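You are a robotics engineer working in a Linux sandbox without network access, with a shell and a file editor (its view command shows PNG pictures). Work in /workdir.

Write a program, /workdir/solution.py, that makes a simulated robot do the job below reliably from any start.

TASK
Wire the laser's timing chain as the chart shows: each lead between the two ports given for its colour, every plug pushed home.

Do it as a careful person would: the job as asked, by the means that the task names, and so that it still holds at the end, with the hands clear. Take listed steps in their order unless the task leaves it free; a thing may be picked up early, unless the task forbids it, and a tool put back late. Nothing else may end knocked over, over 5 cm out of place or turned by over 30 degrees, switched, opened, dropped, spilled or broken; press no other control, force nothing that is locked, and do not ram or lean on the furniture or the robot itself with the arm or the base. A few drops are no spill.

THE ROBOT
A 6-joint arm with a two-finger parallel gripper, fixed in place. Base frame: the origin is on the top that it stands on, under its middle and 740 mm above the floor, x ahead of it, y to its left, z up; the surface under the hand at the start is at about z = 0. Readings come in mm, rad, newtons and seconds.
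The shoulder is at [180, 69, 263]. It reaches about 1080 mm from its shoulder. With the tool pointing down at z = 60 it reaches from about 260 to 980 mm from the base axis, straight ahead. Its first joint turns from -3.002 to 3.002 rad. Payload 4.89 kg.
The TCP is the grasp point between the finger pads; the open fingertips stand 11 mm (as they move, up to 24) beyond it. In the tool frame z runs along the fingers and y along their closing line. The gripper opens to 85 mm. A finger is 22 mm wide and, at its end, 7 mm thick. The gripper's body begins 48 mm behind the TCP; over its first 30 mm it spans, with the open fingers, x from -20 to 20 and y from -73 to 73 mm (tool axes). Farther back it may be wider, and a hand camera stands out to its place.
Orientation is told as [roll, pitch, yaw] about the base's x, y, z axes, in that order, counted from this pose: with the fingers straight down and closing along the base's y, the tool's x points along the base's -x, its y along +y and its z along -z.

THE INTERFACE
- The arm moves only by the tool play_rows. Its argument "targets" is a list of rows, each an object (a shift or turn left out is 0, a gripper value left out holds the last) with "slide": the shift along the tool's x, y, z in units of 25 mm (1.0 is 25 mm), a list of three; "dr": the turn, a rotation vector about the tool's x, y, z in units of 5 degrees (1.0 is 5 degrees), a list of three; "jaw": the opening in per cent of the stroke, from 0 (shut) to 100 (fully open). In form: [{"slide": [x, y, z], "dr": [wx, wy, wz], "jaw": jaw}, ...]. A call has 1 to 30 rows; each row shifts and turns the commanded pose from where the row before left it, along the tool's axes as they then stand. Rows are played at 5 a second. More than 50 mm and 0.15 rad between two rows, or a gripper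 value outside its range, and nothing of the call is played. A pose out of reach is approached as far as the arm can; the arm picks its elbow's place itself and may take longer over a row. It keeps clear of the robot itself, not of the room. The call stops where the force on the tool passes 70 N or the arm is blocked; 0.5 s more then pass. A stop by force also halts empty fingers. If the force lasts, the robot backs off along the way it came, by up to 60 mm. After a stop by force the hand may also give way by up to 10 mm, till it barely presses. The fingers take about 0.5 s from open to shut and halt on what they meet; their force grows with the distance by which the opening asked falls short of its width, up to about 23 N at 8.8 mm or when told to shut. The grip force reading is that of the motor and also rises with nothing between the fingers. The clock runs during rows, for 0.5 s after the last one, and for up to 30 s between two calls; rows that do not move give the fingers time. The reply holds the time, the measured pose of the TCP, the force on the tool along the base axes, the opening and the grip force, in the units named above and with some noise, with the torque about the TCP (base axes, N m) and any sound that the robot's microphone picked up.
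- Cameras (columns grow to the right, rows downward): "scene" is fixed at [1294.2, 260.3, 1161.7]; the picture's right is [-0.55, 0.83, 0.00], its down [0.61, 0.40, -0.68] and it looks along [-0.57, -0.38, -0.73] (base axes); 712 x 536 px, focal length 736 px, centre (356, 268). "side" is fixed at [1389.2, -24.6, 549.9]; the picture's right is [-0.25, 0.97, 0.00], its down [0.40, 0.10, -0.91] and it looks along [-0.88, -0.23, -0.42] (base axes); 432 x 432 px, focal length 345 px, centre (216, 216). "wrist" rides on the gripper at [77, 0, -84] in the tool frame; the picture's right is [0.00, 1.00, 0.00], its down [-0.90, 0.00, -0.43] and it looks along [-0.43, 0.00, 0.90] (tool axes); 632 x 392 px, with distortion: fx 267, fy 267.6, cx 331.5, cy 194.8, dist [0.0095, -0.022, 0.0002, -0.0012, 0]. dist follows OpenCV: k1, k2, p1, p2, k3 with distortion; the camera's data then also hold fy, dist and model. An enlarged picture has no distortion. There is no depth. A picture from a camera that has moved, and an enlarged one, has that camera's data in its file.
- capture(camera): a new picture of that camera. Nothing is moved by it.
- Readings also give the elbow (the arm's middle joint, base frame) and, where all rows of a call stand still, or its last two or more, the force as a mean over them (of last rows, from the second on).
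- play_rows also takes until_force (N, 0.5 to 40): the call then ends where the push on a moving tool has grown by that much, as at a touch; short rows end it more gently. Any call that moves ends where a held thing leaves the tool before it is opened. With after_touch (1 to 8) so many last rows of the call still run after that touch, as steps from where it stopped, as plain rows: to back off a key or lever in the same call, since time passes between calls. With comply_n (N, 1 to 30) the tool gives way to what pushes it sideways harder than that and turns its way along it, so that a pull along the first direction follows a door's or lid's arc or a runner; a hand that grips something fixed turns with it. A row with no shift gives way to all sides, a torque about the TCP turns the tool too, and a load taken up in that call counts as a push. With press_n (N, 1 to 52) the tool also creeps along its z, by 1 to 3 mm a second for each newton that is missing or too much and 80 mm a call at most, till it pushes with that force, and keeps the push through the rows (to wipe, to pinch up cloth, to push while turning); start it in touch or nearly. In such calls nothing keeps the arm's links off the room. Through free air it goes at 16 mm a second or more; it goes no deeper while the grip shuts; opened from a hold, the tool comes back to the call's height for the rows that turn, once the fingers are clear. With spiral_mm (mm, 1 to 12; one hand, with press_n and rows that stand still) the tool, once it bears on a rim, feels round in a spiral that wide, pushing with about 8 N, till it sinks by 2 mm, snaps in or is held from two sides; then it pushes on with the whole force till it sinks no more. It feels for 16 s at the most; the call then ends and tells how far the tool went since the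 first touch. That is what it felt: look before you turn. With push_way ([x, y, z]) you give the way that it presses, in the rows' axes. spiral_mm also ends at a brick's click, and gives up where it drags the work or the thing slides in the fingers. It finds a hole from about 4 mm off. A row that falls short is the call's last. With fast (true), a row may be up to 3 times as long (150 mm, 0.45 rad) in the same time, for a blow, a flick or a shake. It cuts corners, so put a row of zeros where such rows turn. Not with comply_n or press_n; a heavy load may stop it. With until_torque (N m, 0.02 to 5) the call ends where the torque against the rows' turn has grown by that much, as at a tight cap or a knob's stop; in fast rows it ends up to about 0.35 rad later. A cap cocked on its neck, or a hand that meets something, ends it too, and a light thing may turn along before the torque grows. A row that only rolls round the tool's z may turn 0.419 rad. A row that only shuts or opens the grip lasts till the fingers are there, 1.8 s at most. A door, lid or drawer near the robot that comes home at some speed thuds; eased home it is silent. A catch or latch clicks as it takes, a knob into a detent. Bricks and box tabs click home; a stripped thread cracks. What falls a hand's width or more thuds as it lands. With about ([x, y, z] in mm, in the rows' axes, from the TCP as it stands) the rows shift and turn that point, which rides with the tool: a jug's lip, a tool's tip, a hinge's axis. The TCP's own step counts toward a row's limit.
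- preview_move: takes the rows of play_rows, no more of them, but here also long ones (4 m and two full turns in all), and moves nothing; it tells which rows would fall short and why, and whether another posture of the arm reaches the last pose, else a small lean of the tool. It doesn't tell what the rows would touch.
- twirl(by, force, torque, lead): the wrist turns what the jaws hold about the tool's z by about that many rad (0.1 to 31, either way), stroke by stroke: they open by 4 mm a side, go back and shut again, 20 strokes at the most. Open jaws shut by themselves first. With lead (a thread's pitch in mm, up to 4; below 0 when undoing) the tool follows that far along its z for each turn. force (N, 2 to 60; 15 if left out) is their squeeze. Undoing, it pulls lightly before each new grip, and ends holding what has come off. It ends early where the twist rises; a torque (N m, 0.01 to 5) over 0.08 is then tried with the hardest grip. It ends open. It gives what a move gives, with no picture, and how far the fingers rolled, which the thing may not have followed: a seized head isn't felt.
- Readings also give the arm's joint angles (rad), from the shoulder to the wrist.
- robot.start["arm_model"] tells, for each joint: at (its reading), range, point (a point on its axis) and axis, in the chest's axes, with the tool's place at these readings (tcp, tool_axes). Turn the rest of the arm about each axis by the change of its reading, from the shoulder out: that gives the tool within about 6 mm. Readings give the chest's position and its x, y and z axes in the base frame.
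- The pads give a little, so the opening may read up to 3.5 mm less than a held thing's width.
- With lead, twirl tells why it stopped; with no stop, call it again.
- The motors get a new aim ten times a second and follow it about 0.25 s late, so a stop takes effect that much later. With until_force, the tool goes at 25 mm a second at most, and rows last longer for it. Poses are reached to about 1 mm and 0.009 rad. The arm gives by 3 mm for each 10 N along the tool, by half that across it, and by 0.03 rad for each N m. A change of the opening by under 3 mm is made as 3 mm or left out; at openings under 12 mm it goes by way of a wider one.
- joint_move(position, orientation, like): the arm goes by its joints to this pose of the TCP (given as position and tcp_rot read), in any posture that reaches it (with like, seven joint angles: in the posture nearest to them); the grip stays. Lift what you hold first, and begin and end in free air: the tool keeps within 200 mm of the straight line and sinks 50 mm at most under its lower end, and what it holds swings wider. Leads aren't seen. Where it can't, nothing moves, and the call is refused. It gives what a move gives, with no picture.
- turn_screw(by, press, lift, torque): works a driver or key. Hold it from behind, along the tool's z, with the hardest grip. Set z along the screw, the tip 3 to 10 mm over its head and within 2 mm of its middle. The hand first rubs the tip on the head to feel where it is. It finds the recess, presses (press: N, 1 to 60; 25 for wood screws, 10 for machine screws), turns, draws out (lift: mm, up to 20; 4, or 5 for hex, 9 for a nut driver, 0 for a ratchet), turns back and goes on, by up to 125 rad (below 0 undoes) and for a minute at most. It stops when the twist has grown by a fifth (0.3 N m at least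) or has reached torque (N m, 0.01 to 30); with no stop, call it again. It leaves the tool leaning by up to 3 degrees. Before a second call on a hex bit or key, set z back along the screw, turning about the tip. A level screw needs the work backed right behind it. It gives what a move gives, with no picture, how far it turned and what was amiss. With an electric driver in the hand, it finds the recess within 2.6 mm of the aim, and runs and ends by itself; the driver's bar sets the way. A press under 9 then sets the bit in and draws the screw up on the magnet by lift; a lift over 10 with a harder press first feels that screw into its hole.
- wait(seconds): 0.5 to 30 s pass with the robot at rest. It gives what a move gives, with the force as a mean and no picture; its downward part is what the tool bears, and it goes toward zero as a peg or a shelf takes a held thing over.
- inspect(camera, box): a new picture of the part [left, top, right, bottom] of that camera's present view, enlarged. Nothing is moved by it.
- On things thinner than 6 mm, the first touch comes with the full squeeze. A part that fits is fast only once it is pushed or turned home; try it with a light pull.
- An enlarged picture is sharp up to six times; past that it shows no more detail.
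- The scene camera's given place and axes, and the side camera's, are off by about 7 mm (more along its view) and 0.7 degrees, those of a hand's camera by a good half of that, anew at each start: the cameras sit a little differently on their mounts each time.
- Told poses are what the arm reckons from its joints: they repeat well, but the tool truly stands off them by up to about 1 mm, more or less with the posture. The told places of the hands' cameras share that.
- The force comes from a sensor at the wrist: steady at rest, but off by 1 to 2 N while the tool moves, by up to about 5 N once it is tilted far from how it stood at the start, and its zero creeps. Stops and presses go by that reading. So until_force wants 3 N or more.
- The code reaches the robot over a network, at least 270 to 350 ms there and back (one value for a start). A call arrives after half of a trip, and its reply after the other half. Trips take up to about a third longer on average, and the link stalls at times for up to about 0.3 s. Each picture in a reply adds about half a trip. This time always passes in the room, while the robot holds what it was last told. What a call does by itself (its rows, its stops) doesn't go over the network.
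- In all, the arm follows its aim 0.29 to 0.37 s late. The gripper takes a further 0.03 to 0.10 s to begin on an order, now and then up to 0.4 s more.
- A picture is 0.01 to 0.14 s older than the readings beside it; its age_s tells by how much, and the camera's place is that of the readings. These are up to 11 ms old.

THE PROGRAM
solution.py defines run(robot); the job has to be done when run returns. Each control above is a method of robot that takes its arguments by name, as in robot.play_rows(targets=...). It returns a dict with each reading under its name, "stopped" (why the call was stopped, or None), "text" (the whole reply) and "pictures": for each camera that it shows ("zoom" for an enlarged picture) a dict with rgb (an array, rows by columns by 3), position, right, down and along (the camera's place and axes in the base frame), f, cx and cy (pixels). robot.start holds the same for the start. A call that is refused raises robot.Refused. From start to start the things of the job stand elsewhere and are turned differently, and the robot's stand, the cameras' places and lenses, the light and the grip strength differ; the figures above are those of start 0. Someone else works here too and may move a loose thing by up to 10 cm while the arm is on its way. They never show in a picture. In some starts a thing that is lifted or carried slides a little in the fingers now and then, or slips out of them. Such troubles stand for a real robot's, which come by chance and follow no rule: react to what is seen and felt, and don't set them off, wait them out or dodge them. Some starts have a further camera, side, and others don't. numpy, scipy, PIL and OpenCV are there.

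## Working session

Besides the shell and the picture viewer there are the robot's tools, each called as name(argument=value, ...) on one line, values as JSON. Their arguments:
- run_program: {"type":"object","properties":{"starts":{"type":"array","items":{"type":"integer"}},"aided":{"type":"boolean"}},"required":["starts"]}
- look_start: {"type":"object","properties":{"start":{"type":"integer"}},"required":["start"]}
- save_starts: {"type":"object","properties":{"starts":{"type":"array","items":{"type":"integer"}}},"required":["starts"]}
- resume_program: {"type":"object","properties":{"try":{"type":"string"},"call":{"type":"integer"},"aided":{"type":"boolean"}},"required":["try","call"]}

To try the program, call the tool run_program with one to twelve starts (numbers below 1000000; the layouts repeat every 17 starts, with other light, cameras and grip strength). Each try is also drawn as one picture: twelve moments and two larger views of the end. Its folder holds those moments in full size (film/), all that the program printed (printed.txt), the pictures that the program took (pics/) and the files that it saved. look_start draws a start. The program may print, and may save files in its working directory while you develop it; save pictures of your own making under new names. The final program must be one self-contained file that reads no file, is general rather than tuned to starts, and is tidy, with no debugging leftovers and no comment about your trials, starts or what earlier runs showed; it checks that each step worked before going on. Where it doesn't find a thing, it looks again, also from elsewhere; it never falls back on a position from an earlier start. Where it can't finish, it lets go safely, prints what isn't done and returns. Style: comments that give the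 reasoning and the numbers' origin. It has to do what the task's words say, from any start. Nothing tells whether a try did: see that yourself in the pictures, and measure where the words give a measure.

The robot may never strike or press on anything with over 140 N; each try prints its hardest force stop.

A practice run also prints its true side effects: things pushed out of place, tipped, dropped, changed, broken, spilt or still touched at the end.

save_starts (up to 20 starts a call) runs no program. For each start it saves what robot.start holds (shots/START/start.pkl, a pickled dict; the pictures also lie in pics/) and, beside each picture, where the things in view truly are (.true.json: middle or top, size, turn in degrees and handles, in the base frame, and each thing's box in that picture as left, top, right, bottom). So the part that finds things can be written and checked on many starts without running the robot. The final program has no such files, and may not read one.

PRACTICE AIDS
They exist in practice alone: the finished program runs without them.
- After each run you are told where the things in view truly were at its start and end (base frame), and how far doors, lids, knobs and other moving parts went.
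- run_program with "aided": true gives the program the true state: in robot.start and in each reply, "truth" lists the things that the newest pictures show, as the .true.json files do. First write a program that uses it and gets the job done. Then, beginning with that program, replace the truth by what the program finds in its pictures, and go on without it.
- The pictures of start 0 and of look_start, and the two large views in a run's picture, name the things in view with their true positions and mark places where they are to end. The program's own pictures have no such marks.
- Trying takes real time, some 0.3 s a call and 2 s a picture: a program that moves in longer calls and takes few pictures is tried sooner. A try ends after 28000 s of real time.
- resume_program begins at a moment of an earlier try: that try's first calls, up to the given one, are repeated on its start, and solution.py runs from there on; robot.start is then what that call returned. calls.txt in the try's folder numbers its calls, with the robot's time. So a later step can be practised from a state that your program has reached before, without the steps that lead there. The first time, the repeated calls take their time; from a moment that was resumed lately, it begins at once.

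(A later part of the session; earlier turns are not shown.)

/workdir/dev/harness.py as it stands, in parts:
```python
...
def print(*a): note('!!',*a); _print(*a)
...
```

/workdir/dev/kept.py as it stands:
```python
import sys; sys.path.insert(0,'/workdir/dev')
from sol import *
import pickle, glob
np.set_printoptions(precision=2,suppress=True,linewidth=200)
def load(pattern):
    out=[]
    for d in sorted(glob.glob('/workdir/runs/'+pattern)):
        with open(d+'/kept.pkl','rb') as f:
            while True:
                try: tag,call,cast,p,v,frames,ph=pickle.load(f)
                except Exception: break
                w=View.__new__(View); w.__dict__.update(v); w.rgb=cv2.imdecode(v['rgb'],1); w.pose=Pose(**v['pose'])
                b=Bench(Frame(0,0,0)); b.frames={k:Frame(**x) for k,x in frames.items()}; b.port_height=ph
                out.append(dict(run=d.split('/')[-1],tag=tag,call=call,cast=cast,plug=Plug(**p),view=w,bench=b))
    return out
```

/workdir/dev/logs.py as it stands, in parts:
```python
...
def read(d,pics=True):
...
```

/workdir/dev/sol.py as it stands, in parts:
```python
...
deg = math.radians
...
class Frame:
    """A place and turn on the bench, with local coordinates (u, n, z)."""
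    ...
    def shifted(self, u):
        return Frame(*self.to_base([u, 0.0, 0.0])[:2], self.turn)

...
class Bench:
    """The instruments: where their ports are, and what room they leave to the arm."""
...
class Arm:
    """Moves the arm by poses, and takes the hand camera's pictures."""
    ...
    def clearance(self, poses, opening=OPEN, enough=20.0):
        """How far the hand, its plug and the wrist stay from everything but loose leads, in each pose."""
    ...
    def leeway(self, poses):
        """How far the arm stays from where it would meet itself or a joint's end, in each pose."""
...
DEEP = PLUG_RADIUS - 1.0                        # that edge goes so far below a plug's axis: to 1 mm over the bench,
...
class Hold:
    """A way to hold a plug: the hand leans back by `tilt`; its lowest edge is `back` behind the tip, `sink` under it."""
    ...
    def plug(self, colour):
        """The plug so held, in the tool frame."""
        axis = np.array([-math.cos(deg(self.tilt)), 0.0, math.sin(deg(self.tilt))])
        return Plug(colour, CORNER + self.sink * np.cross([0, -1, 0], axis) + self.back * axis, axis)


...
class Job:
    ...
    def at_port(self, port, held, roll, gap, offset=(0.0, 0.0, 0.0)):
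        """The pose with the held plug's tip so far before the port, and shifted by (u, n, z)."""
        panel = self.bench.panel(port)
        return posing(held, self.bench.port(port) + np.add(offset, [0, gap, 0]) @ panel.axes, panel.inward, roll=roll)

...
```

```bash
cd /workdir/dev; sed -n 1,380p parts/70_job.py
```

```text
# ------------------------------------------------------------------------------------------------ the job

CORNER = np.array([FINGER_HALF_WIDTH, 0.0, FINGER_END])  # the fingers' lowest edge while the hand leans back
DEEP = PLUG_RADIUS - 1.0                        # that edge goes so far below a plug's axis: to 1 mm over the bench,
SHALLOW = PLUG_RADIUS - 2 * CABLE_RADIUS - 0.1  # or just over the cables that lie on it
LEG = 280.0  # a lead at rest is a hairpin, with its bend so far behind the tips
SNAG = 6.0   # a seated plug comes out at 8.5 N, so no lead is pulled harder than this
HOME = 2.2   # a plug that has snapped in is seen within this of its place; one that hasn't stands out by 4.5 mm or more
MOST_TRIES = 12  # failures allowed for each lead
COLOURS = {port: colour for colour, ports in CHART.items() for port in ports}
# Places (u, n) before the row to look down on when a plug is missing, the likeliest first, and how steeply.
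LOOKOUTS = [(-130, 130, 85), (70, 130, 85), (70, 300, 85), (-130, 300, 85), (-130, 450, 85), (120, 450, 85), (270, 150, 85),
            (-330, 130, 85), (-300, 380, 85), (300, 320, 85), (-60, 40, 60), (200, 50, 60), (-280, 50, 60),
            (-200, 180, 62), (20, 200, 62)]


class Mishap(Exception):
    """A step didn't work, but may when it is tried afresh."""


@dataclass(frozen=True)
class Hold:
    """A way to hold a plug: the hand leans back by `tilt`; its lowest edge is `back` behind the tip, `sink` under it."""
    tilt: float
    back: float
    sink: float

    @property
    def cost(self):
        """How far it is from the firmest hold, which has 17 mm of the barrel between the pads."""
        return abs(self.tilt - 20) / 7 + abs(self.back - 38) / 5 + 2 * (self.sink < DEEP)

    def plug(self, colour):
        """The plug so held, in the tool frame."""
        axis = np.array([-math.cos(deg(self.tilt)), 0.0, math.sin(deg(self.tilt))])
        return Plug(colour, CORNER + self.sink * np.cross([0, -1, 0], axis) + self.back * axis, axis)


HOLDS = sorted([Hold(tilt, back, DEEP) for tilt in (20, 16, 14, 12, 8) for back in (38, 44, 50)]
               + [Hold(tilt, back, DEEP) for tilt in (27, 35) for back in (32, 38)]
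               + [Hold(tilt, back, SHALLOW) for tilt in (12, 8) for back in (39, 44)], key=lambda hold: hold.cost)
# Ways to take a plug: (cost, hold, yaw, roll). The shutting fingers turn a plug by a few degrees, which helps at the last
# joint's end. In a shallow hold the hand can also lean away from a panel, till the lower finger meets the bench.
GRASPS = sorted(((hold.cost + abs(yaw) / 6 + abs(roll) / 10, hold, yaw, roll) for hold in HOLDS for yaw in (0, 7, -7, 14, -14)
                 for roll in ((0,) if hold.sink == DEEP else (0, 9, -9, 17, -17))), key=lambda grasp: grasp[0])
# Ways in to a port: (cost, the gap before it at which the way ends, where (u, n, z) it comes from). Where the robot's own
# foot leaves little room, the hand rolls aside and comes in along the panel.
ENTRIES = ((0, 16, (0, 50, 25)), (1, 8, (0, 8, 55)), (1.5, 8, (90, 15, 25)), (3, 3, (90, 10, 15)), (3, 3, (70, 3, 35)))
ROLLS = (0, -10, 10, -20, 20, -25, -30, -35, -40, -50, -55, -60, -65)


def posing(held, tip, heading, pitch=0.0, roll=0.0):
    """The hand's pose that puts a held plug's tip there, pointing that way."""
    return Pose(tip, heading, math.asin(held.axis[2]) + pitch, roll).putting(held.tip, tip)


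def swung(pose, centre, angle):
    """The pose turned about the vertical through this centre."""
    return replace(pose, place=centre + Rotation.from_rotvec(angle * UP).apply(pose.place - centre),
                   heading=pose.heading + angle)


def opening_for(radius, skew):
    """The opening that clears something round by 3 mm a side when the fingers stand so many degrees askew to it."""
    return max(2 * radius / math.cos(deg(skew)) + 2 * FINGER_HALF_WIDTH * math.tan(deg(abs(skew))) + 6, 15.0)


class Job:
    def __init__(self, arm, bench):
        self.arm, self.bench = arm, bench
        self.cast = None  # the grey bench's chroma in the hand camera's pictures
        self.loose = []   # the plugs on the bench, as last seen
        self.views = []   # the pictures from above, the newest first
        self.recent = []  # those taken since a lead was last touched
        self.spots = []   # and the places that they were meant to show
        self.docking = {}  # what `docking_cost` has worked out
        self.waits = {}   # port: the ports that its plug would shut off
        self.failures = dict.fromkeys(CHART, 0)
        self.awkward = []  # the plugs that couldn't be taken as they lay
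        self.missed = []   # the poses in which the fingers didn't get what they came for

    # ---- finding plugs

    def look_down(self, spot, elevation=85):
        """Look at the bench round this spot from above, and bring the list of loose plugs up to date."""
        arm = self.arm
        self.spots.append(spot)
        sides = sorted(itertools.product((0, 30, -30, 60, -60, 90, -90), (0, 5, -8, -16, -25), (320, 370)),
                       key=lambda side: abs(side[0]) / 30 + abs(side[1]) / 4 + side[2] / 50)
        if not arm.travel(arm.viewpoint(spot * [1, 1, 0], self.bench.row.inward - deg(aside), deg(elevation + steeper),
                                        distance, deg(16)) for aside, steeper, distance in sides):
            return
        # This part of the picture is free of the fingers.
        view = View(arm.robot.inspect(camera="wrist", box=[150, 0, 512, 225])["pictures"]["zoom"], arm.camera_error)
        if self.cast is None:
            tints = chroma(view.rgb)
            self.cast = np.median(tints.real) + 1j * np.median(tints.imag)
        view.leads = mark_leads(view, self.cast)
        self.views.insert(0, view)
        self.recent.append(view)
        keep("down", self, view)
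        found = [plug for plug in find_plugs(view, self.bench, self.cast) if plug.score > 0.7 and not self.is_seated(plug)]
        for plug in found:
            plug.cable = trace_cable(plug, self.cast)
            line = [plug.at(BARREL_END), plug.at(BOOT_END)] + [place for place, _ in plug.cable]
            plug.under = lying_across(view, plug.colour, line, self.cast)
        # An older finding stands unless this picture shows that the plug has moved since.
        older = [plug for plug in self.loose if all(math.dist(plug.middle, other.middle) > 11 for other in found)
                 and (plug.view in self.recent or not view.shows(view.project(plug.at([-5, 70])), 10).all())]
        plugs = sorted(found + older, key=lambda plug: (plug.view not in self.recent, -plug.score))
        self.loose = [plug for colour, ports in CHART.items()
                      for plug in [plug for plug in plugs if plug.colour == colour][:len(set(ports) - self.bench.filled)]]

    def is_seated(self, plug):
        """Whether this finding is one of the plugs in the ports, mistaken for one that lies on the bench."""
        place = plug.view.at_height(plug.view.project(plug.middle), PORT_HEIGHT)
        return any(math.dist(place, self.seated(port).middle) < 15
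                   and (COLOURS[port] == plug.colour or plug.colour == "white") for port in self.bench.filled)

    def seated(self, port, out=0.0):
        """The plug in this port, so far from home."""
        normal = self.bench.panel(port).axes[1]
        return Plug(COLOURS[port], self.bench.port(port) + normal * (out - PIN_END), -normal)

    def leads_at(self, points):
        """The layers of `mark_leads` at these points, from the newest picture that shows them."""
        for view in self.views:
            if view.shows(pixels := view.project(points)).all():
                return sample(view.leads, pixels)
        return np.full((len(points), 2), 0.02)

    def crowding(self, pose, opening, place, direction, radius):
        """How much of the room under and between the fingers is taken by other things than this round one, 0 to 1."""
        reach = opening / 2 + FINGER_THICKNESS
        # The pads' ends, and their backs as far as these can't just shoulder a plug aside.
        points = pose.to_base(np.concatenate([grid(np.arange(-11, 14, 2), np.linspace(1 - reach, reach - 1, 27), [FINGER_END]),
                                              grid(np.arange(-7, 8, 2), [-reach - 3, -reach - 1, reach + 1, reach + 3], [17])]))
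        points = points[np.abs((points - place) @ np.cross(UP, direction)) > radius + 2]
        cables, plugs = self.leads_at(points * [1, 1, 0] + radius * UP).T
        return np.where(points[:, 2] < 2 * CABLE_RADIUS - 0.7, cables, plugs * (points[:, 2] < 2 * PLUG_RADIUS - 1.5)).mean()

    # ---- planning

    def at_port(self, port, held, roll, gap, offset=(0.0, 0.0, 0.0)):
        """The pose with the held plug's tip so far before the port, and shifted by (u, n, z)."""
        panel = self.bench.panel(port)
        return posing(held, self.bench.port(port) + np.add(offset, [0, gap, 0]) @ panel.axes, panel.inward, roll=roll)

    def docks(self, port, held, slack=0.0):
        """Ways to bring a held plug home, the roomy ones first: (cost, entry, just before the port, home)."""
        arm = self.arm
        for (tight, leeway), roll in itertools.product(((0, 6), (3, -slack)), ROLLS):
            home = self.at_port(port, held, deg(roll), -PIN_END)
            for cost, gap, offset in ENTRIES if arm.is_clear([home], 2.5 - slack / 3, leeway) else ():
                before, entry = (self.at_port(port, held, deg(roll), gap, shift) for shift in ((0, 0, 0), offset))
                if arm.is_clear(steps_along(entry, [entry, before], 25.0, 1.0), 4 - slack / 3, leeway):
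                    yield tight + abs(roll) / 10 + cost, entry, before, home

    def docking_cost(self, port, hold):
        key = port, hold, frozenset(other for other in self.bench.filled if self.are_neighbours(port, other))
        if key not in self.docking:
            self.docking[key] = next(self.docks(port, hold.plug(COLOURS[port])), [math.inf])[0]
        return self.docking[key]

    def are_neighbours(self, port, other):
        return math.dist(self.bench.port(port), self.bench.port(other)) < 190

    def way_in(self, port, held, via, slack):
        """A way by these poses that ends with the held plug just before the port, from where it can go home; or None."""
        for _, entry, before, home in itertools.islice(self.docks(port, held, slack), 8):
            way = self.arm.way_to(entry, via, then=[before, home])
            if way:
                return way + [before]
        return None

    def plan_order(self):
        """Find the ports that the hand can get at, and those that it needs their neighbours' room for."""
        def cost(port, filled):
            self.bench.filled = filled
            return next((hold.cost + cost for hold in HOLDS if (cost := self.docking_cost(port, hold)) < math.inf), 99)

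        alone = {port: cost(port, set()) for port in COLOURS}
        self.waits = {port: set() for port in COLOURS if alone[port] < 99}
        losses = {(port, other): cost(port, {other}) - alone[port]
                  for port, other in itertools.permutations(self.waits, 2) if self.are_neighbours(port, other)}
        self.bench.filled = set()
        for (port, other), loss in losses.items():
            if loss > max(losses[other, port], 1.5):
                self.waits[other].add(port)
        note("costs", {port: round(cost, 1) for port, cost in alone.items() if cost}, {port: waits for port, waits in self.waits.items() if waits})

    def wanted(self, port):
        return port in self.waits and port not in self.bench.filled and self.failures[COLOURS[port]] < MOST_TRIES

    def open_ports(self, colour):
        """The ports to fill now. A lead isn't begun while its other end would have to lie about and get buried."""
        ports = list(filter(self.wanted, CHART[colour]))
        return [] if any(self.wanted(other) and other not in ports for port in ports for other in self.waits[port]) else ports

    def grasps(self, plug, port):
        """Ways to take this plug where it lies and bring it to this port, the best first: (cost, hold, pose, opening)."""
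        tip = plug.tip + UP * max(PLUG_RADIUS - plug.middle[2], 0)
        for cost, hold, yaw, roll in GRASPS:
            pose = posing(hold.plug(plug.colour), tip, plug.heading, plug.pitch, deg(roll))
            pose, opening = swung(pose, plug.at(hold.back - 9), deg(yaw)), opening_for(PLUG_RADIUS, yaw)
            if self.crowding(pose, opening, tip, plug.axis, PLUG_RADIUS) < 0.03 and self.docking_cost(port, hold) < math.inf \
                    and self.can_come_down(pose, opening) and (hold.sink == DEEP or self.is_bare(plug, hold)):
                yield cost, hold, pose, opening

    def can_come_down(self, pose, opening):
        return all(pose.apart(other) > 6 for other in self.missed) \
            and self.arm.is_clear([pose.moved(UP * up) for up in (0, 20, 40, 60)], 3.5, 2, opening)

    def is_bare(self, plug, hold):
        """Whether no cable lies across the barrel where this hold takes it."""
        if plug.view is None:
            return True
        span = np.arange(max(hold.back - 22, COLLAR_END + 2), hold.back + 4, 2.0)
        tints = chroma(sample(blur(plug.view.rgb, 1.0), plug.view.project(plug.at(span))))
        return np.abs(tints - np.median(tints.real) - 1j * np.median(tints.imag)).max() < 0.4

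    def is_awkward(self, plug):
        return any(other.colour == plug.colour and math.dist(other.tip, plug.tip) < 6 for other in self.awkward)

    def choose(self):
        """The plug to take next and its port, or None if no wanted plug is known."""
        options = []
        for plug in self.loose:
            mates = [other for other in self.loose if other.colour == plug.colour and other is not plug]
            # A lead that lies on this one would be dragged along, so it comes first.
            covered = any(len(self.open_ports(colour)) == 2 for other in [plug] + mates for colour in other.under)
            for port in self.open_ports(plug.colour):
                grasp, place = not self.is_awkward(plug) and next(self.grasps(plug, port), None), self.bench.port(port)
                # Plugs near the panels come first, as wired leads would cover them; a begun lead is finished.
                cost = self.bench.distance(plug.tip, 500) + 0.2 * math.dist(plug.tip, place) + (15 * grasp[0] if grasp else 200) \
                    + 250 * covered - 700 * any(other in self.bench.filled for other in CHART[plug.colour]) \
                    + 60 * max(self.failures[plug.colour] - 2, 0)
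                for mate in mates:
                    # A lead is a springy hairpin. Unless the move opens it, it drives the other plug under this one.
                    side = np.cross(UP, plug.axis + mate.axis + 1e-3)
                    opening = (place - mate.tip) @ unit(side) * np.sign((plug.middle - mate.middle) @ side)
                    cost += np.clip(90 - opening, 0, 200) * (math.dist(plug.tip, mate.tip) < 130)
                options.append((cost, plug, port))
        return min(options, key=lambda option: option[0])[1:] if options else None

    # ---- taking plugs

    def measure(self, plug, poses, opening):
        """Look at a loose plug from two sides of these poses, ending above it; returns its exact place."""
        arm, views = self.arm, []
        for shifts in ((50, -50, 30, -30), (0,)):
            goals = [pose.moved(UP * 60 + level(pose.heading + math.pi / 2) * shift) for pose in poses for shift in shifts]
            if arm.travel(goals, clearance=3.5, jaw=opening):
                views.append(arm.look([around(plug.at(5), 14), around(plug.at(50), 14)]))
        if not views:
            return plug
        # The plug may be propped up on cables, or have been found the wrong way round.
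        pixel = plug.view.project(plug.middle)
        best = None
        for height, way in ((0, 1), (0, -1), (5, 1), (10, 1), (16, 1), (24, 1)):
            middle = plug.view.at_height(pixel, PLUG_RADIUS + height)
            guess = replace(plug, tip=middle + way * (plug.tip - plug.middle), axis=way * plug.axis)
            fitted = fit_plug(guess, views, self.cast, np.array([4, 3, 1.0 + height / 4, deg(6), deg(3 + height)]))
            if best is None or fitted.score.sum() > best.score.sum():
                best = fitted
            if best.score[:4].min() > 0.7:
                break
        note("  measured", best.middle.round(1), round(math.degrees(best.pitch), 1), len(views), best.score)
        if best.score[:4].mean() < 0.55:
            raise Mishap("the plug is not where it was seen")
        return best

    def take(self, pose, opening, play, widths):
        """Come down on a thing, at most `play` short of this pose, and shut the fingers on it."""
        arm = self.arm
        way = arm.way_to(pose.moved(UP * 40), then=[pose])
        self.missed.append(pose)
        if not way or not arm.move(way, jaw=opening):
            raise Mishap("the hand can't get there")
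        self.recent, self.spots = [], []
        if not arm.move([pose], until_force=SNAG) and arm.now.place[2] > pose.place[2] + play:
            raise Mishap("the fingers came down on something")
        arm.grip(0)
        if not widths[0] < arm.width < widths[1]:
            raise Mishap(f"the fingers shut to {arm.width} mm")
        self.missed.pop()

    def pick(self, plug, port):
        """Take a loose plug for this port; False if the hand can't get at it."""
        arm = self.arm
        first = [] if self.is_awkward(plug) else list(itertools.islice(self.grasps(plug, port), 3))
        self.awkward.append(plug)
        if not first:
            return False
        exact = self.measure(plug, [pose for _, _, pose, _ in first], first[0][3])
        hopeless = set()
        for _, hold, pose, opening in itertools.islice(self.grasps(exact, port), 40):
            above = pose.moved(UP * 55)
            if hold in hopeless or not arm.way_to(above, then=[pose]):
                continue
            if not self.way_in(port, hold.plug(plug.colour), [above], slack=0):
                hopeless.add(hold)
                continue
            note("  hold", hold, round(math.degrees(wrap(pose.heading - exact.heading))), round(math.degrees(pose.roll)))
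            self.take(pose, opening, hold.sink - 1.3, (11.0, 14.5))
            # The pads centre the plug and line it up; the rest of its place in the hand stays as it lay.
            lying = exact.in_tool(arm.now)
            axis = unit(lying.axis * [1, 0, 1])
            arm.held = Plug(plug.colour, lying.at(31.0) * [1, 0, 1] + 31.0 * axis, axis)
            self.awkward.pop()
            return True
        return False

    def pinches(self, plug):
        """Ways to take a plug anyhow, by its barrel or its cable, the best first: (pose, opening, skew, radius)."""
        options = []
        spots = [(plug.at(31.0), plug.axis, PLUG_RADIUS)] + [(*spot, CABLE_RADIUS) for spot in plug.cable[1:]]
        for (index, (place, direction, radius)), flip, skew, tilt in itertools.product(
                enumerate(spots), (0, 180), (0, 25, -25, 50, -50), (0, 15, 30)):
            # Askew to a cable, the hand can lean away from a panel that it runs along.
            pose = Pose(place, math.atan2(direction[1], direction[0]) + deg(flip + skew), deg(tilt))
            pose = pose.putting(CORNER, place * [1, 1, 0] + UP * 0.7 - (5 if tilt else 11) * level(pose.heading))
            opening = opening_for(radius, skew)
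            if opening < 45:
                cost = index + abs(skew) / 8 + tilt / 10 + flip / 180 + 150 * self.crowding(pose, opening, place, direction, radius) \
                    + sum(5 for other in self.missed if math.dist(pose.place, other.place) < 20)
                options.append((cost, pose, opening, skew, radius))
        return (option[1:] for option in sorted(options, key=lambda option: option[0]) if self.can_come_down(*option[1:3]))

    def clearings(self, plug, port, bend):
        """Swings (angle, how much nearer) about the bend that bring a plug to where it can be taken, the best first.

        A leg that is only drawn back springs forward again. Swung aside about the bend, it stays.
        """
        fixed = [self.bench.port(other) for other in CHART[plug.colour] if other in self.bench.filled]
        earlier = [other.tip for other in self.awkward if other.colour == plug.colour]
        options = []
        for angle, nearer in grid([-100, -75, -55, -40, -28, -18, 18, 28, 40, 55, 75, 100], [0, 40]):
            moved = swung(Pose(plug.tip + nearer * unit(bend - plug.tip), plug.heading), bend, deg(angle))
            laid = Plug(plug.colour, moved.place, level(moved.heading))
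            u, n, _ = self.bench.row.to_local(laid.tip)
            # The leads lay within these bounds to begin with, so the bench reaches that far; they are 550 mm long.
            if -400 < u < 400 and 70 < n < 420 and all(math.dist(laid.tip, place) < 420 for place in fixed):
                grasp = posing(HOLDS[0].plug(plug.colour), laid.tip, laid.heading)
                room = min(self.bench.distance(laid.middle), self.arm.leeway([grasp, grasp.moved(UP * 60)]).min() + 100, 140)
                crowding = self.leads_at(laid.middle + grid(*[np.arange(-36, 37, 3)] * 2, [0]))[:, 0].mean()
                opening = min([math.dist(laid.tip, place) for place in fixed] + [200])
                cost = abs(abs(angle) - 35) / 25 + nearer / 40 - room / 25 - opening / 50 + 30 * crowding \
                    + math.dist(laid.tip, self.bench.port(port)) / 300 + sum(2 for tip in earlier if math.dist(tip, laid.tip) < 50)
                options.append((cost, deg(angle), nearer, laid))
        options.sort(key=lambda option: option[0])
        return ([option[1:3] for option in options[:12] if any(self.grasps(option[3], port))]
                or [option[1:3] for option in options])[:6]

    def lay_out(self, plug, port):
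        """Take a plug that can't go to its port as it lies, and lay it down in the open."""
        arm = self.arm
        end, direction = plug.cable[-1] if plug.cable else (plug.at(BOOT_END), plug.axis)
        bend = end - direction * (LEG - BOOT_END - 10 * len(plug.cable))
        clearings = self.clearings(plug, port, bend)
        for pose, opening, skew, radius in itertools.islice(self.pinches(plug), 12):
            # If there is room, draw the plug out from under what lies on it; then lift it over the other leads.
            back = unit((bend - pose.place) * [1, 1, 0])
            drawn = pose.moved(50 * back + 5 * UP)
            drawn = drawn if plug.under and self.can_come_down(drawn, opening) else pose
            for angle, nearer in clearings:
                goal = swung(pose.moved(nearer * back + 2 * UP, heading=-deg(skew)), bend, angle)
                start, lifted, above = arm.unwound([pose, drawn.moved(55 * UP), goal.moved(55 * UP)])
                if abs(above.heading - start.heading - angle + deg(skew)) > 1 or not self.can_come_down(goal, opening):
                    continue
                way = arm.route(lifted, above)
                way = way and [drawn, lifted] + way + [goal]
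                if way and arm.way_to(pose.moved(UP * 40), then=[pose] + way):
                    note("  laying", self.bench.row.to_local(pose.place).round(), "to", self.bench.row.to_local(goal.place).round(), round(math.degrees(angle)), "skew", skew, "r", radius, plug.under)
                    self.take(pose, opening, radius - 0.3, (radius / 2, 2 * radius + 2.5))
                    done = arm.feel_along(way, SNAG)
                    moved = plug.in_tool(pose.moved(0, heading=-deg(skew))).in_base(arm.now)
                    self.loose = [moved if other is plug else other for other in self.loose]
                    if not done:
```

```bash
cd /workdir/dev; sed -n 381,900p parts/70_job.py; cat build.sh; cat empty.py; ls; cat harness.py 2>/dev/null
```

```text
                        raise Mishap("the lead is caught")
                    return self.let_go()
        self.failures[plug.colour] += 2
        raise Mishap("neither the plug nor its cable can be reached")

    def let_go(self):
        """Open the fingers and draw them off."""
        arm = self.arm
        opening = max(OPEN, arm.width + 6 * (arm.reading["gripper_force"] > 5))
        arm.grip(opening)
        arm.held = None
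        now, along = arm.now, self.bench.row.axes[0]
        back, off = -level(now.heading), now.moved(-22 * now.axes[:, 2])
        ways = [[off, off.moved(shift)] for shift in (40 * UP + 10 * back, 40 * UP, 15 * UP + 60 * along)]
        ways += [[now.moved(60 * UP)], [off], [now.moved(-12 * now.axes[:, 2])]]
        clearance, leeway = min(arm.clearance([now], opening)[0] - 1, 3), min(arm.leeway([now])[0] - 4, 0)
        for way in ways:
            if arm.is_clear(steps_along(now, way, 15.0, 1.0), clearance, leeway, opening) and arm.reaches(way):
                arm.move(way, step=15)
                return

    def put_down(self):
        """Lower whatever the fingers hold onto the bench, away from the panels, and let go."""
        arm, axes = self.arm, self.bench.row.axes
        now = arm.now
        if arm.width > 1 and arm.reading["gripper_force"] > 5 and now.to_base(CORNER)[2] > 15:
            out = max(130 - self.bench.row.to_local(now.place)[1], 0)
            for u, n in ((0, out), (100, out), (200, out), (0, 0)):
                over = replace(now, roll=0.0).moved([u, n, 0] @ axes)
                down = over.moved(UP * (5 - over.to_base(CORNER)[2]))
                way = arm.is_clear([over, down], 4) and arm.way_to(over, then=[down])
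                if way:
                    arm.feel_along(way + [down], SNAG)
                    break
        self.let_go()

    # ---- plugging in

    def carry(self, port, lift):
        """Bring the held plug to just before its port."""
        arm = self.arm
        way = self.way_in(port, arm.held, [arm.now.moved(lift)], slack=5)
        if not way:
            raise Mishap("the port can't be reached with the plug held so")
        if not arm.feel_along(way, SNAG):
            raise Mishap("the lead is caught" if arm.width > 11 else "the plug slipped out of the fingers")

    def see_held(self):
        """Bring the held plug's place in the hand up to date; returns the picture."""
        arm = self.arm
        if arm.width < 11:
            raise Mishap("the plug slipped out of the fingers")
        view = arm.look(around(arm.now.to_base([-16, 0, 27]), 26))
        keep("before", self, view)
        seen = fit_held(arm.held, view, self.cast)
        note("  held", ((seen.tip - arm.held.tip) @ np.array([arm.held.axis, [0, 1, 0], np.cross([0, -1, 0], arm.held.axis)]).T).round(1),
             round(math.degrees(math.asin(seen.axis[2]) - math.asin(arm.held.axis[2])), 1), round(seen.score, 2), arm.width, arm.reading["gripper_force"])
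        if seen.score < 0.36:
            raise Mishap("the plug has slid out of line in the fingers")
        arm.held = seen
        return view

    def port_offset(self, view, port):
        """How far (u, n, z) this picture shows the port from its surveyed place, going by its neighbours too."""
        bench, panel, offsets = self.bench, self.bench.panel(port), []
        for other in INSTRUMENTS[bench.owner[port]][3].keys() - bench.filled:
            place = bench.port(other)
            pixel = bench.see_port(view, other, 4) if view.shows(view.project(place), 25) else None
            if pixel is not None:
                ray = view.ray(pixel)
                offsets.append((view.place - ray * panel.to_local(view.place)[1] / (ray @ panel.axes[1]) - place) @ panel.axes.T)
        note("  ports", np.round(offsets, 1).tolist())
        return np.median(offsets + [np.zeros(3)] * (len(offsets) % 2 == 0), axis=0)

    def push(self, port, entered=False):
        """Push the held plug on, step by step. Returns whether it went home, and the tip's n at the first touch.

        In its port a plug gives by 3 mm while the force grows to 11 N, snaps in at 15 N, and is home 7.6 mm after the
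        first touch. Beside the port it doesn't give.
        """
        arm, panel = self.arm, self.bench.panel(port)
        arm.rest()
        zero, step = arm.force, 1.7
        depths, forces = [panel.to_local(arm.now.to_base(arm.held.tip))[1]], [0.0]
        home, touch = False, None
        while depths[-1] > -PIN_END - 5 and forces[-1] < 24 and len(depths) < 24:
            # Two rows that stand still make the force a mean.
            arm.reading = arm.robot.play_rows(targets=[{"slide": (-panel.axes[1] @ arm.now.axes * step / 25).tolist()}, {}, {}])
            depths.append(panel.to_local(arm.now.to_base(arm.held.tip))[1])
            forces.append((arm.force - zero) @ panel.axes[1])
            if touch is None and forces[-1] > 3.5:
                touch = depths[-1] if forces[-1] - forces[-2] > 4 else np.interp(3.5, forces[-2:], depths[-2:])
            if touch is not None:
                home = touch - depths[-1] > 5.8 and forces[-1] > 14 and depths[-2] - depths[-1] < 0.8
                if home or (forces[-1] > 12 and touch - depths[-1] < 1.2 and not entered):
                    break
        note("  push", home, " ".join(f"{d:.1f}/{f:.0f}" for d, f in zip(depths, forces)), ((arm.force - zero) @ panel.axes.T).round())
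        # The arm gives by 0.3 mm for each newton: take that back.
        arm.move([arm.now.moved(panel.axes[1] * 0.27 * max(forces[-1], 0))])
        return home, touch

    def plug_in(self, port):
        """Carry the held plug to its port and push it home."""
        arm, panel = self.arm, self.bench.panel(port)
        self.carry(port, 55 * UP)
        planned = arm.held
        view = self.see_held()
        if math.dist(planned.tip, arm.held.tip) > 3.5 or planned.axis @ arm.held.axis < math.cos(deg(5)):
            self.carry(port, 3 * panel.axes[1])
            view = self.see_held()
        roll, offset = arm.now.roll, self.port_offset(view, port)
        # The port's mouth draws the pin in from 2 mm off.
        for aside, up in ((0, 0), (0, 0), (0, 2.2), (0, -2.2), (2.2, 0), (-2.2, 0)):
            arm.move([self.at_port(port, arm.held, roll, 3, offset + [aside, 0, up])], until_force=SNAG)
            home, touch = self.push(port)
            if home:
                return
            arm.move([arm.now.moved(panel.axes[1] * max(4 - panel.to_local(arm.now.to_base(arm.held.tip))[1], 4))])
            view = self.see_held()
            if touch is not None:
                # The touch tells how far along the line of sight the plug is, which a picture tells least well.
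                sight = unit(arm.held.tip - view.pose.to_tool(view.place)) * [1, 0, 1]
                arm.held = replace(arm.held, tip=arm.held.tip + sight * np.clip(touch / (sight @ arm.held.axis), -4, 4))
        raise Mishap("the plug doesn't go into the port")

    def stands_out(self, port):
        """How far from home the hand camera, from where it is, sees the plug in this port; None if it doesn't see it."""
        home = self.seated(port)
        view = self.arm.look([around(home.at(5), 14), around(home.at(55), 14)])
        keep("seated", self, view, home)
        for out in (0.0, 6.0):
            plug = fit_plug(self.seated(port, out), [view], self.cast, np.array([4, 1, 0.4, deg(2), deg(1 + out / 2)]))
            note("  sits", port, ((plug.tip - home.tip) @ self.bench.panel(port).axes.T).round(1), plug.score)
            if plug.score[:4].mean() > 0.5 and plug.score[2] > 0.3:
                return (home.tip - plug.tip) @ home.axis
        return None

    def check(self, port, from_here=False):
        """How far the plug in this port stands out, or None if it isn't there. Cables may hide it from some sides."""
        arm, middle, inward = self.arm, self.seated(port).middle, self.bench.panel(port).inward
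        outs = [self.stands_out(port)] if from_here else []
        for aside, elevation in ((0, 62), (-35, 55), (-65, 50), (25, 60), (-85, 40)):
            seen = [out for out in outs if out is not None]
            if seen and (abs(seen[-1]) < HOME or len(seen) > 1):
                break
            if arm.travel((arm.viewpoint(middle, inward + deg(aside), deg(elevation), distance, deg(8))
                           for distance in (200, 250, 300)), clearance=10):
                outs.append(self.stands_out(port))
        return min((out for out in outs if out is not None), key=abs, default=None)

    def push_again(self, port, out):
        """Take a plug that stands out of its port by so much where it is, and push it on."""
        arm = self.arm
        for hold in HOLDS:
            held = hold.plug(COLOURS[port])
            for *_, home in itertools.islice(self.docks(port, held), 1):
                pose = self.at_port(port, held, home.roll, out - PIN_END)
                off = pose.moved(-22 * pose.axes[:, 2])
                way = arm.is_clear([off], 2.5) and arm.way_to(off, then=[pose, home])
                if way and arm.move(way, jaw=OPEN + 3) and arm.move([pose], until_force=SNAG):
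                    arm.grip(0)
                    arm.held = held
                    if arm.width > 11:
                        self.push(port, entered=True)
                    return self.let_go()

    def is_home(self, port, from_here=False):
        """Whether the plug is home in this port, if need be after another push or two."""
        out = self.check(port, from_here)
        for _ in range(2):
            if out is not None and out > HOME:
                self.bench.filled.remove(port)
                self.push_again(port, out)
                self.bench.filled.add(port)
                out = self.check(port, from_here=True)
        return out is not None and out < HOME

    def connect(self, plug, port):
        if not self.pick(plug, port):
            self.failures[plug.colour] += 0.5
            return self.lay_out(plug, port)
        self.loose.remove(plug)
        self.plug_in(port)
        self.let_go()
        self.bench.filled.add(port)
        if not self.is_home(port, from_here=True):
            self.bench.filled.remove(port)
            raise Mishap("the plug doesn't stay in its port")

    def wire(self):
        """Fill the ports that can be filled."""
        row = self.bench.row
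        lookouts = [(row.to_base([u, n, 0]), elevation) for u, n, elevation in LOOKOUTS]
        unsearched = list(lookouts)
        while any(map(self.open_ports, CHART)):
            choice = self.choose()
            begun = [colour for colour in CHART if len(self.open_ports(colour)) == 1]
            missing = not choice or any(all(plug.colour != colour for plug in self.loose) for colour in begun)
            if missing and unsearched:
                self.look_down(*unsearched.pop(0))
                continue
            if not choice:
                return
            plug, port = choice
            stale = plug.view not in self.recent
            if stale or all(math.dist(plug.at(70.0), spot) > 100 for spot in self.spots):
                self.look_down(plug.at(70.0))
                self.loose = [other for other in self.loose if not (stale and other is plug)]
                continue
            note("==", plug.colour, port, row.to_local(plug.middle)[:2].round(), round(math.degrees(wrap(plug.heading - row.inward))), round(plug.score, 2), plug.under or "")
            unsearched = list(lookouts)
            try:
                self.connect(plug, port)
            except Mishap as mishap:
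                print(f"{plug.colour} lead to {port}: {mishap}")
                self.failures[plug.colour] += 1
                self.recent, self.spots = [], []
                self.put_down()
                unsearched.insert(0, (self.arm.now.place, 85))

    def run(self):
        self.arm.grip(OPEN)
        for u, n, elevation in LOOKOUTS[:4]:
            self.look_down(self.bench.row.to_base([u, n, 0]), elevation)
        self.plan_order()
        for _ in range(3):
            self.wire()
            # Work on one lead may have pulled another's plug out.
            lost = {port for port in self.bench.owner if port in self.bench.filled and not self.is_home(port)}
            self.bench.filled -= lost
            if not lost:
                return

    def withdraw(self):
        """Take the hand up over the open bench."""
        row = self.bench.row
        self.arm.travel(Pose(row.to_base([u, n, 250]), row.inward) for u, n in ((0, 200), (100, 150), (100, 300)))


def run(robot):
    arm = Arm(robot)
    try:
        job = Job(arm, survey(arm))
    except Unfinished as reason:
        print(f"Not done: {reason}.")
        return
    job.run()
    job.withdraw()
    missing = [port for port in COLOURS if port not in job.bench.filled]
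    print(f"Not done: no plug in {', '.join(missing)}." if missing else "All twelve plugs are home.")
#!/bin/bash
# usage: build.sh [experiment.py|final]
cd /workdir/dev
if [ "$1" = final ]; then cat parts/*.py > ../solution.py; else cat parts/*.py $1 harness.py > ../solution.py; fi
cat parts/*.py > sol.py
python3 -m py_compile ../solution.py && wc -l ../solution.py

base.py
body.py
body2.py
body3.py
body4.py
bodyx.npy
build.sh
cam.py
closeups.py
downs.py
empty.py
exp_close.py
exp_lift.py
exp_one.py
exp_s2.py
exp_scan.py
exp_survey.py
exp_tol.py
exp_tol2.py
exp_touch.py
harness.py
info.py
kept.py
logs.py
m1.png
m2.png
m3.png
montage.py
old
parts
pic.py
prev.pkl
prevdata.py
replay.py
scan7.py
show.py
sol.py
state016.pkl
t1.py
t10.py
t11.py
t12.py
t13.py
t14.py
t15.py
t2.py
t3.py
t4.py
t5.py
t6.py
t7.py
t8.py
t9.py

# ===================== development harness (not part of the final program) =====================
import pickle as _pickle, time as _time
np.set_printoptions(precision=2, suppress=True, linewidth=200)
class _Recorder:
    def __init__(self, robot):
        self._r = robot; self.Refused = robot.Refused; self.start = robot.start; self.calls = 0
        self._f = open('log.pkl', 'wb'); self._put('start', {}, robot.start)
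    def _put(self, name, kw, rep):
        if isinstance(rep, dict):
            rep = dict(rep)
            rep['pictures'] = {k: dict(v, rgb=cv2.imencode('.webp', v['rgb'], [cv2.IMWRITE_WEBP_QUALITY, 97])[1]) for k, v in rep.get('pictures', {}).items()}
        _pickle.dump((name, kw, rep), self._f); self._f.flush()
    def __getattr__(self, name):
        def call(**kw):
            try: rep = getattr(self._r, name)(**kw)
            except self.Refused as e:
                self._put(name, kw, str(e)); print('REFUSED', name, e); raise
            self.calls += 1
            self._put(name, kw, rep)
            return rep
        return call
_real_run = run
def run(robot):
    t = _time.time(); c = _time.process_time()
    try: _real_run(_Recorder(robot))
    finally: print('real %.0f s, cpu %.0f s' % (_time.time() - t, _time.process_time() - c))
_R=[None]
_init=_Recorder.__init__
def _init2(self,robot): _init(self,robot); _R[0]=self
_Recorder.__init__=_init2
_notes=open('notes.txt','w')
def note(*a,level=1):
    _notes.write('[%d] '%_R[0].calls+' '.join(str(x) for x in a)+'\n'); _notes.flush()
_print=print
def print(*a): note('!!',*a); _print(*a)
_kept=open('kept.pkl','wb')
def keep(tag,job,view,plug=None):
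    p=plug or job.arm.held or Plug('red',UP,UP)
    _pickle.dump((tag,_R[0].calls,job.cast,dict(colour=p.colour,tip=p.tip,axis=p.axis),vars(view)|{'leads':None,'filled':set(job.bench.filled),'pose':vars(getattr(view,'pose',job.arm.now)),'rgb':cv2.imencode('.webp',view.rgb,[cv2.IMWRITE_WEBP_QUALITY, 101 if tag!='down' else 100])[1]},
        {k:vars(f) for k,f in job.bench.frames.items()},job.bench.port_height),_kept); _kept.flush()
```

```bash
cd /workdir/dev; cat t15.py; cat scan7.py; cat downs.py; cat pic.py; cat logs.py; df -h /workdir | tail -1; ls /workdir/runs | wc -l; ls /workdir/shots
```

```text
"""offline: docks for all layouts"""
from sol import *
import sol,pickle,time,logs
sol.note=lambda *a: print(*a)
np.set_printoptions(precision=1,suppress=True,linewidth=200)
class R: start=logs.read('021_start5')[0][2]
for L,(tx,ty,t) in {0:(100,-455,0),1:(100,-405,0),3:(95,-423,0),8:(101,-386,0),11:(48,-431,0),2:(51,-355,0),7:(96,-261,0),4:(-145,-286,-45)}.items():
    arm=Arm(R); arm.bench=Bench(Frame(tx,ty,deg(t)).shifted(445)); job=Job(arm,arm.bench); t0=time.time(); print(L,end=' '); job.plan_order()
    for port in('TRIG','CH 2'):
        print('   ',port,[(h.tilt,h.back,h.sink<DEEP,round(math.degrees(d[3].roll)),d[0]) for h in HOLDS for d in itertools.islice(job.docks(port,h.plug('red')),1)][:6],round(time.time()-t0,1))
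import sys
from sol import *
import body4, body
from body import unit as U
x=np.load('bodyx.npy')
def ik(p,R,sh=1,wr=1,el=1):
    along=R[...,2]; W=p-along*242.0
    piv=np.array([60,0,263.]); X,Y=(W-piv)[...,0],(W-piv)[...,1]
    a=np.arcsin(np.minimum(134/np.hypot(X,Y),1)); q1=np.arctan2(Y,X)-(a if sh>0 else np.pi-a)
    fwd=np.stack([np.cos(q1),np.sin(q1),0*q1],-1); side=np.stack([-np.sin(q1),np.cos(q1),0*q1],-1)
    inward=wr*U(np.cross(side,along)); P5=W+100*inward; P4=P5-127*side
    r=((P4-piv)*fwd).sum(-1); h=(P4-piv)[...,2]; d=np.hypot(r,h)
    a=np.arctan2(h,r)+el*np.arccos(np.clip((425**2+d*d-392**2)/(2*425*d),-1,1))
    E=piv+7*side+425*(np.cos(a)[...,None]*fwd+np.sin(a)[...,None]*UP)
    return dict(W=W,q1=q1,side=side,inward=inward,P5=P5,P4=P4,E=E,d=d,along=along,piv=piv,p=p,R=R)
LAY={2:(51,-355,0),7:(96,-261,0),4:(-145,-286,-45),8:(101,-386,0),11:(48,-431,0)}
L=int(sys.argv[1]); port=sys.argv[2]; tx,ty,t=LAY[L]; b=Bench(Frame(tx,ty,deg(t)).shifted(445)); H=hand_points(16)
f=b.panel(port)
for back in (39,44,50):
  print('back',back)
  for tilt in (0,3,6,9,12,16,20,27,35):
    line=''
    for roll in (0,-15,-30,-45,-55,-65,-75,-85):
        held=Hold(tilt,back,DEEP).plug('red'); ps=[posing(held,b.port(port)+f.axes[1]*g,f.inward,roll=deg(roll)) for g in(-9,2)]
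        P=np.array([p.place for p in ps]); R=np.array([p.axes for p in ps]); pts=ps[0].to_base(H)
        hc=min(b.distance(pts).min(),pts[H[:,2]<-13,2].min()); best=None
        for sh,wr in ((1,1),(1,-1),(-1,1),(-1,-1)):
            k=ik(P,R,sh,wr,sh); tn,T=body4.terms(x,k); T=T.min(0)
            balls=np.concatenate([k['W'],k['P5'],k['P4']]); bc=min(b.distance(balls).min(),balls[:,2].min())-55
            s=min(T.min(),bc)
            if best is None or s>best[0]+3: best=(s,sh,wr,tn[T.argmin()] if T.min()<bc else 'ball')
        line+='%-21s'%('%d/%d %s%s%s'%(hc,best[0],'+-'[best[1]<0],'+-'[best[2]<0],best[3][:8]) if hc>-3 else '.')
    print('%3d'%tilt,line)
"""downs.py run a b [cols scale]: the pictures from above between these calls, with findings"""
from kept import *
from montage import montage
run,a,b=sys.argv[1],int(sys.argv[2]),int(sys.argv[3]); cols=int(sys.argv[4]) if len(sys.argv)>4 else 3; sc=float(sys.argv[5]) if len(sys.argv)>5 else 0.9
ims=[]
for k in load(run):
    if k['tag']=='down' and a<=k['call']<=b:
        v=k['view']; im=v.rgb[...,::-1].copy(); k['bench'].filled=v.filled
        for p in find_plugs(v,k['bench'],k['cast']):
            q=v.project(p.at(np.array([0,29.]))).round().astype(int); cv2.line(im,tuple(q[0]),tuple(q[1]),(255,0,255),1); cv2.putText(im,f'{p.colour[0]}{p.score:.2f}',tuple(q[0]),0,0.5,(0,255,255),1)
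        im=cv2.resize(im,None,fx=sc,fy=sc,interpolation=cv2.INTER_AREA); cv2.putText(im,str(k['call']),(4,16),0,0.5,(255,0,255),1); ims.append(im)
montage(ims[:12],cols,'/workdir/dev/m1.png'); print(len(ims))
"""pic.py cols scale run:call ...  -> montage of the last picture taken at or before each call"""
import sys; sys.path.insert(0,'/workdir/dev')
import logs, cv2, numpy as np
from montage import montage
cols,scale=int(sys.argv[1]),float(sys.argv[2]); cache={}; ims=[]; run=None
for a in sys.argv[3:]:
    if ':' in a: run,a=a.split(':')
    if run not in cache: cache[run]=[e for e in logs.read(run,False) if not isinstance(e[2],str)]
    L=cache[run]; i=min(int(a),len(L)-1)
    while not L[i][2].get('pictures'): i-=1
    im=cv2.imdecode(list(L[i][2]['pictures'].values())[0]['rgb'],1)[...,::-1].copy()
    im=cv2.resize(im,None,fx=scale,fy=scale,interpolation=cv2.INTER_AREA)
    cv2.putText(im,f'{run[4:]}:{i}',(4,16),0,0.5,(255,0,255),1); ims.append(im)
montage(ims,cols,'/workdir/dev/m1.png')
import pickle, cv2, numpy as np, sys
def read(d,pics=True):
    out=[]
    with open(f'/workdir/runs/{d}/log.pkl','rb') as f:
        while True:
            try: n,kw,rep=pickle.load(f)
            except Exception: break
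            if pics and isinstance(rep,dict):
                for p in rep['pictures'].values(): p['rgb']=cv2.imdecode(p['rgb'],1)
            out.append((n,kw,rep))
    return out
if __name__=='__main__':
    L=read(sys.argv[1],False); a=int(sys.argv[2]); b=int(sys.argv[3]) if len(sys.argv)>3 else len(L)
    for i,(n,kw,rep) in list(enumerate(L))[a:b]:
        if isinstance(rep,str): print(i,n,'REFUSED',rep); continue
        if n=='preview_move': print(i,'preview',len(kw['targets']),rep['text'][:260]); continue
        if 'position' in rep: print(i,n,len(kw.get('targets',[])),{k:v for k,v in kw.items() if k!='targets'},'t',rep['clock'],rep['position'],rep['tcp_rot'],'F',rep['ft_force'],'w',rep['grip_width'],(rep['stopped'] or '')[:60],{k:v for k,v in rep.items() if k not in ('position','tcp_rot','ft_force','ft_torque','grip_width','gripper_force','clock','joint angles','elbow','chest position','chest axes','text','pictures','stopped','truth','mean force','arm_model') and 'joints allow' not in k})
        else: print(i,n,kw)
/dev/vda        252G  2.8G   79G   4% /
48
0
1
10
11
12
13
14
15
16
17
19
2
21
24
3
34
36
38
4
41
5
6
7
8
9
```

```bash
cd /workdir/dev; cat > t16.py <<'EOF'
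"""offline: fine scan of holds for one port in one layout"""
from sol import *
import sol,pickle,time,logs,sys
sol.note=lambda *a: print(*a)
np.set_printoptions(precision=1,suppress=True,linewidth=200)
class R: start=logs.read('021_start5')[0][2]
LAY={0:(100,-455,0),1:(100,-405,0),3:(95,-423,0),8:(101,-386,0),11:(48,-431,0),2:(51,-355,0),7:(96,-261,0),4:(-145,-286,-45)}
tx,ty,t=LAY[int(sys.argv[1])]; port=sys.argv[2]
arm=Arm(R); arm.bench=Bench(Frame(tx,ty,deg(t)).shifted(445)); job=Job(arm,arm.bench)
for back in (44,47,50,53,56):
    print('back',back)
    for tilt in (6,8,10,12,14,16,20):
        held=Hold(tilt,back,DEEP).plug('red'); line=''
        for roll in (-10,-20,-25,-30,-35,-40,-45,-50,-60):
            ps=[job.at_port(port,held,deg(roll),g) for g in (-9,3)]
            line+='%-12s'%('%.0f/%.0f,%.0f'%(arm.clearance(ps).min(),*arm.leeway(ps)))
        print('%3d'%tilt,line)
EOF
python3 t16.py 2 TRIG
```

```text
back 44
  6 -2/-3,1     -10/22,22   -14/27,20   -18/23,16   -18/19,12   -18/16,7    -18/12,2    -18/8,-2    -18/6,-6    
  8 -1/-0,4     -8/22,14    -12/22,16   -14/19,12   -14/15,7    -14/11,3    -14/7,-2    -14/4,-7    -14/2,-10   
 10 1/3,-5      -6/17,5     -10/18,12   -10/14,8    -10/10,3    -10/7,-1    -10/3,-6    -10/-0,-11  -10/-3,-14  
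 12 3/-1,-14    -4/8,-4     -6/13,3     -6/10,4     -6/6,-1     -6/2,-5     -6/-2,-10   -6/-5,-15   -6/-6,-18   
 14 5/-11,-24   -2/-0,-13   -2/7,-5     -2/5,-0     -2/2,-4     -2/-2,-9    -2/-6,-14   -2/-9,-19   -2/-10,-22  
 16 7/-20,-34   2/-9,-21    2/-1,-13    2/1,-4      2/-3,-8     2/-7,-13    2/-10,-18   2/-13,-23   2/-14,-26   
 20 13/-39,-53  11/-25,-39  11/-17,-30  11/-9,-21   11/-11,-15  11/-15,-19  11/-19,-24  11/-20,-30  11/-30,-32  
back 47
  6 -2/-2,2     -10/22,20   -14/25,18   -15/21,14   -15/17,10   -15/13,5    -15/9,0     -15/6,-5    -15/3,-9    
  8 -0/1,2      -7/22,11    -11/20,14   -11/17,10   -11/13,6    -11/9,1     -11/5,-4    -11/1,-9    -11/-1,-13  
 10 1/4,-8      -6/14,2     -7/16,9     -7/12,7     -7/8,2      -7/4,-3     -7/0,-8     -7/-3,-13   -7/-6,-17   
 12 4/-5,-18    -3/5,-7     -3/11,0     -3/8,3      -3/4,-2     -3/0,-7     -3/-4,-12   -3/-7,-17   -3/-9,-21   
 14 5/-14,-28   1/-3,-16    1/4,-8      1/4,-1      1/-0,-5     1/-4,-10    1/-8,-16    1/-12,-21   1/-13,-25   
 16 8/-24,-37   5/-12,-25   5/-4,-16    5/-1,-7     5/-5,-9     5/-9,-14    5/-13,-19   5/-16,-25   5/-17,-29   
 20 16/-43,-57  14/-29,-42  14/-21,-33  14/-12,-24  14/-13,-15  14/-17,-19  14/-21,-24  14/-23,-30  11/-29,-35  
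back 50
  6 -2/-1,3     -9/22,17    -12/23,17   -12/19,13   -12/15,8    -12/11,3    -12/7,-2    -12/3,-7    -12/-0,-12  
  8 -0/2,-1     -7/20,8     -8/19,13    -8/15,9     -8/11,5     -8/7,-1     -8/2,-6     -8/-1,-11   -8/-4,-16   
 10 2/2,-11     -4/11,-1    -4/14,6     -4/11,6     -4/7,1      -4/2,-4     -4/-2,-10   -4/-6,-15   -4/-9,-20   
 12 4/-8,-21    0/2,-10     0/9,-3      0/6,2       0/2,-3      0/-2,-8     0/-6,-14    0/-10,-19   0/-12,-24   
 14 7/-18,-31   4/-7,-19    4/1,-11     4/2,-2      4/-2,-6     4/-6,-11    4/-11,-17   4/-14,-23   4/-16,-28   
 16 11/-27,-41  8/-15,-28   8/-7,-19    8/-2,-11    8/-6,-9     8/-10,-14   8/-15,-19   8/-18,-26   8/-20,-32   
 20 19/-46,-61  17/-32,-46  17/-24,-37  17/-15,-27  17/-14,-18  17/-18,-19  17/-23,-24  17/-26,-30  11/-29,-38  
back 53
  6 -2/-0,5     -9/22,14    -9/21,16    -9/18,12    -9/13,7     -9/9,2      -9/4,-4     -9/0,-9     -9/-3,-14   
  8 0/3,-4      -5/17,5     -5/17,11    -5/13,8     -5/9,3      -5/5,-2     -5/0,-8     -5/-4,-13   -5/-7,-19   
 10 2/-1,-14    -1/8,-5     -1/13,3     -1/9,5      -1/5,0      -1/0,-5     -1/-4,-11   -1/-8,-17   -1/-12,-23  
 12 5/-11,-24   3/-1,-13    3/6,-6      3/5,2       3/1,-3      3/-4,-9     3/-8,-14    3/-13,-21   3/-15,-27   
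 14 9/-21,-34   7/-10,-22   7/-2,-14    7/1,-5      7/-3,-6     7/-8,-11    7/-13,-17   7/-17,-23   7/-19,-31   
 16 13/-31,-45  11/-18,-31  11/-10,-23  11/-3,-14   11/-7,-9    11/-12,-14  11/-17,-19  11/-21,-26  11/-23,-35  
 20 20/-50,-65  20/-35,-49  20/-27,-40  20/-18,-30  20/-14,-21  20/-19,-19  20/-24,-24  20/-29,-30  11/-29,-41  
back 56
  6 -1/1,2      -6/22,11    -6/20,15    -6/16,11    -6/12,6     -6/7,1      -6/2,-5     -6/-2,-11   -6/-6,-17   
  8 1/4,-8      -2/14,1     -2/16,8     -2/12,8     -2/7,3      -2/3,-3     -2/-2,-9    -2/-7,-15   -2/-10,-22  
 10 3/-5,-18    2/5,-8      2/12,-0     2/8,4       2/3,-1      2/-1,-6     2/-6,-12    2/-11,-19   2/-14,-26   
 12 7/-14,-28   6/-4,-17    6/3,-9      6/4,0       6/-1,-3     6/-5,-9     6/-10,-15   6/-15,-21   6/-18,-30   
 14 11/-24,-38  10/-13,-26  10/-5,-17   10/-0,-8    10/-4,-6    10/-9,-11   10/-14,-17  10/-19,-23  10/-22,-34  
 16 16/-34,-48  14/-21,-34  14/-13,-26  14/-4,-17   14/-8,-9    14/-13,-14  14/-18,-19  14/-23,-26  12/-26,-38  
 20 20/-53,-69  20/-39,-52  20/-30,-43  20/-21,-33  20/-15,-24  20/-19,-19  20/-24,-24  20/-30,-30  11/-32,-43  
```

```bash
cd /workdir/dev; python3 - <<'EOF'
p='parts/70_job.py'; s=open(p).read()
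s=s.replace("""               + [Hold(tilt, back, DEEP) for tilt in (27, 35) for back in (32, 38)]
""","""               + [Hold(tilt, back, DEEP) for tilt in (27, 35) for back in (32, 38)] + [Hold(13, 52, DEEP), Hold(12, 53, DEEP)]
""")
open(p,'w').write(s)
EOF
./build.sh empty.py; python3 t15.py 2>&1 | tail -9 | cut -c1-250; rm -rf /workdir/runs/00*_start* /workdir/runs/01[0-5]_start*/pics 2>/dev/null; ls /workdir/runs | tr '\n' ' '
```

```text
1800 ../solution.py
2 costs {'TRIG': 12.8, 'CH 2': 5.5, 'MONITOR': 1.0, 'CH 1': 3.0} {'CH 2': {'TRIG'}}
    TRIG [(13, 52, False, -30, 9.0), (12, 53, False, -30, 9.0)] 3.1
    CH 2 [(20, 38, False, -55, 5.5), (20, 44, False, -55, 6.5), (8, 38, False, 0, 4.0), (20, 50, False, -55, 6.5), (8, 44, False, 0, 4.0), (16, 50, False, -50, 6.0)] 3.9
7 costs {'TRIG': 99, 'CH 2': 8.5, 'MONITOR': 1.0, 'CH 1': 4.0} {'CH 1': {'CH 2'}}
    TRIG [] 2.2
    CH 2 [(20, 38, False, -55, 8.5), (27, 38, False, -55, 8.5), (20, 44, False, -65, 9.5), (35, 38, False, -60, 9.0), (27, 32, False, -55, 7.0), (20, 50, False, -60, 12.0)] 3.2
4 costs {'TRIG': 11.0, 'CH 2': 6.0, 'MONITOR': 1.0, 'CH 1': 3.0} {'CH 2': {'TRIG'}, 'CH 1': {'TRIG', 'CH 2'}}
    TRIG [(20, 38, False, -65, 11.0), (16, 50, False, -60, 12.0), (14, 50, False, -60, 9.0), (13, 52, False, -60, 9.0), (12, 53, False, -60, 9.0)] 3.3
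    CH 2 [(20, 38, False, -50, 6.0), (27, 38, False, -50, 6.0), (20, 44, False, -50, 6.0), (27, 32, False, -50, 6.0), (20, 50, False, -50, 6.0), (16, 50, False, -50, 6.0)] 3.9
010_start10 010_start11 010_start12 010_start13 010_start14 010_start15 010_start16 010_start9 011_start0 012_start0 013_start0 014_start0 015_start0 015_start10 015_start13 015_start26 015_start28 016_start0 017_start0 018_start0 019_start0 020_start0 020_start1 020_start3 021_start1 021_start10 021_start11 021_start3 021_start5 021_start6 021_start8 021_start9 
```

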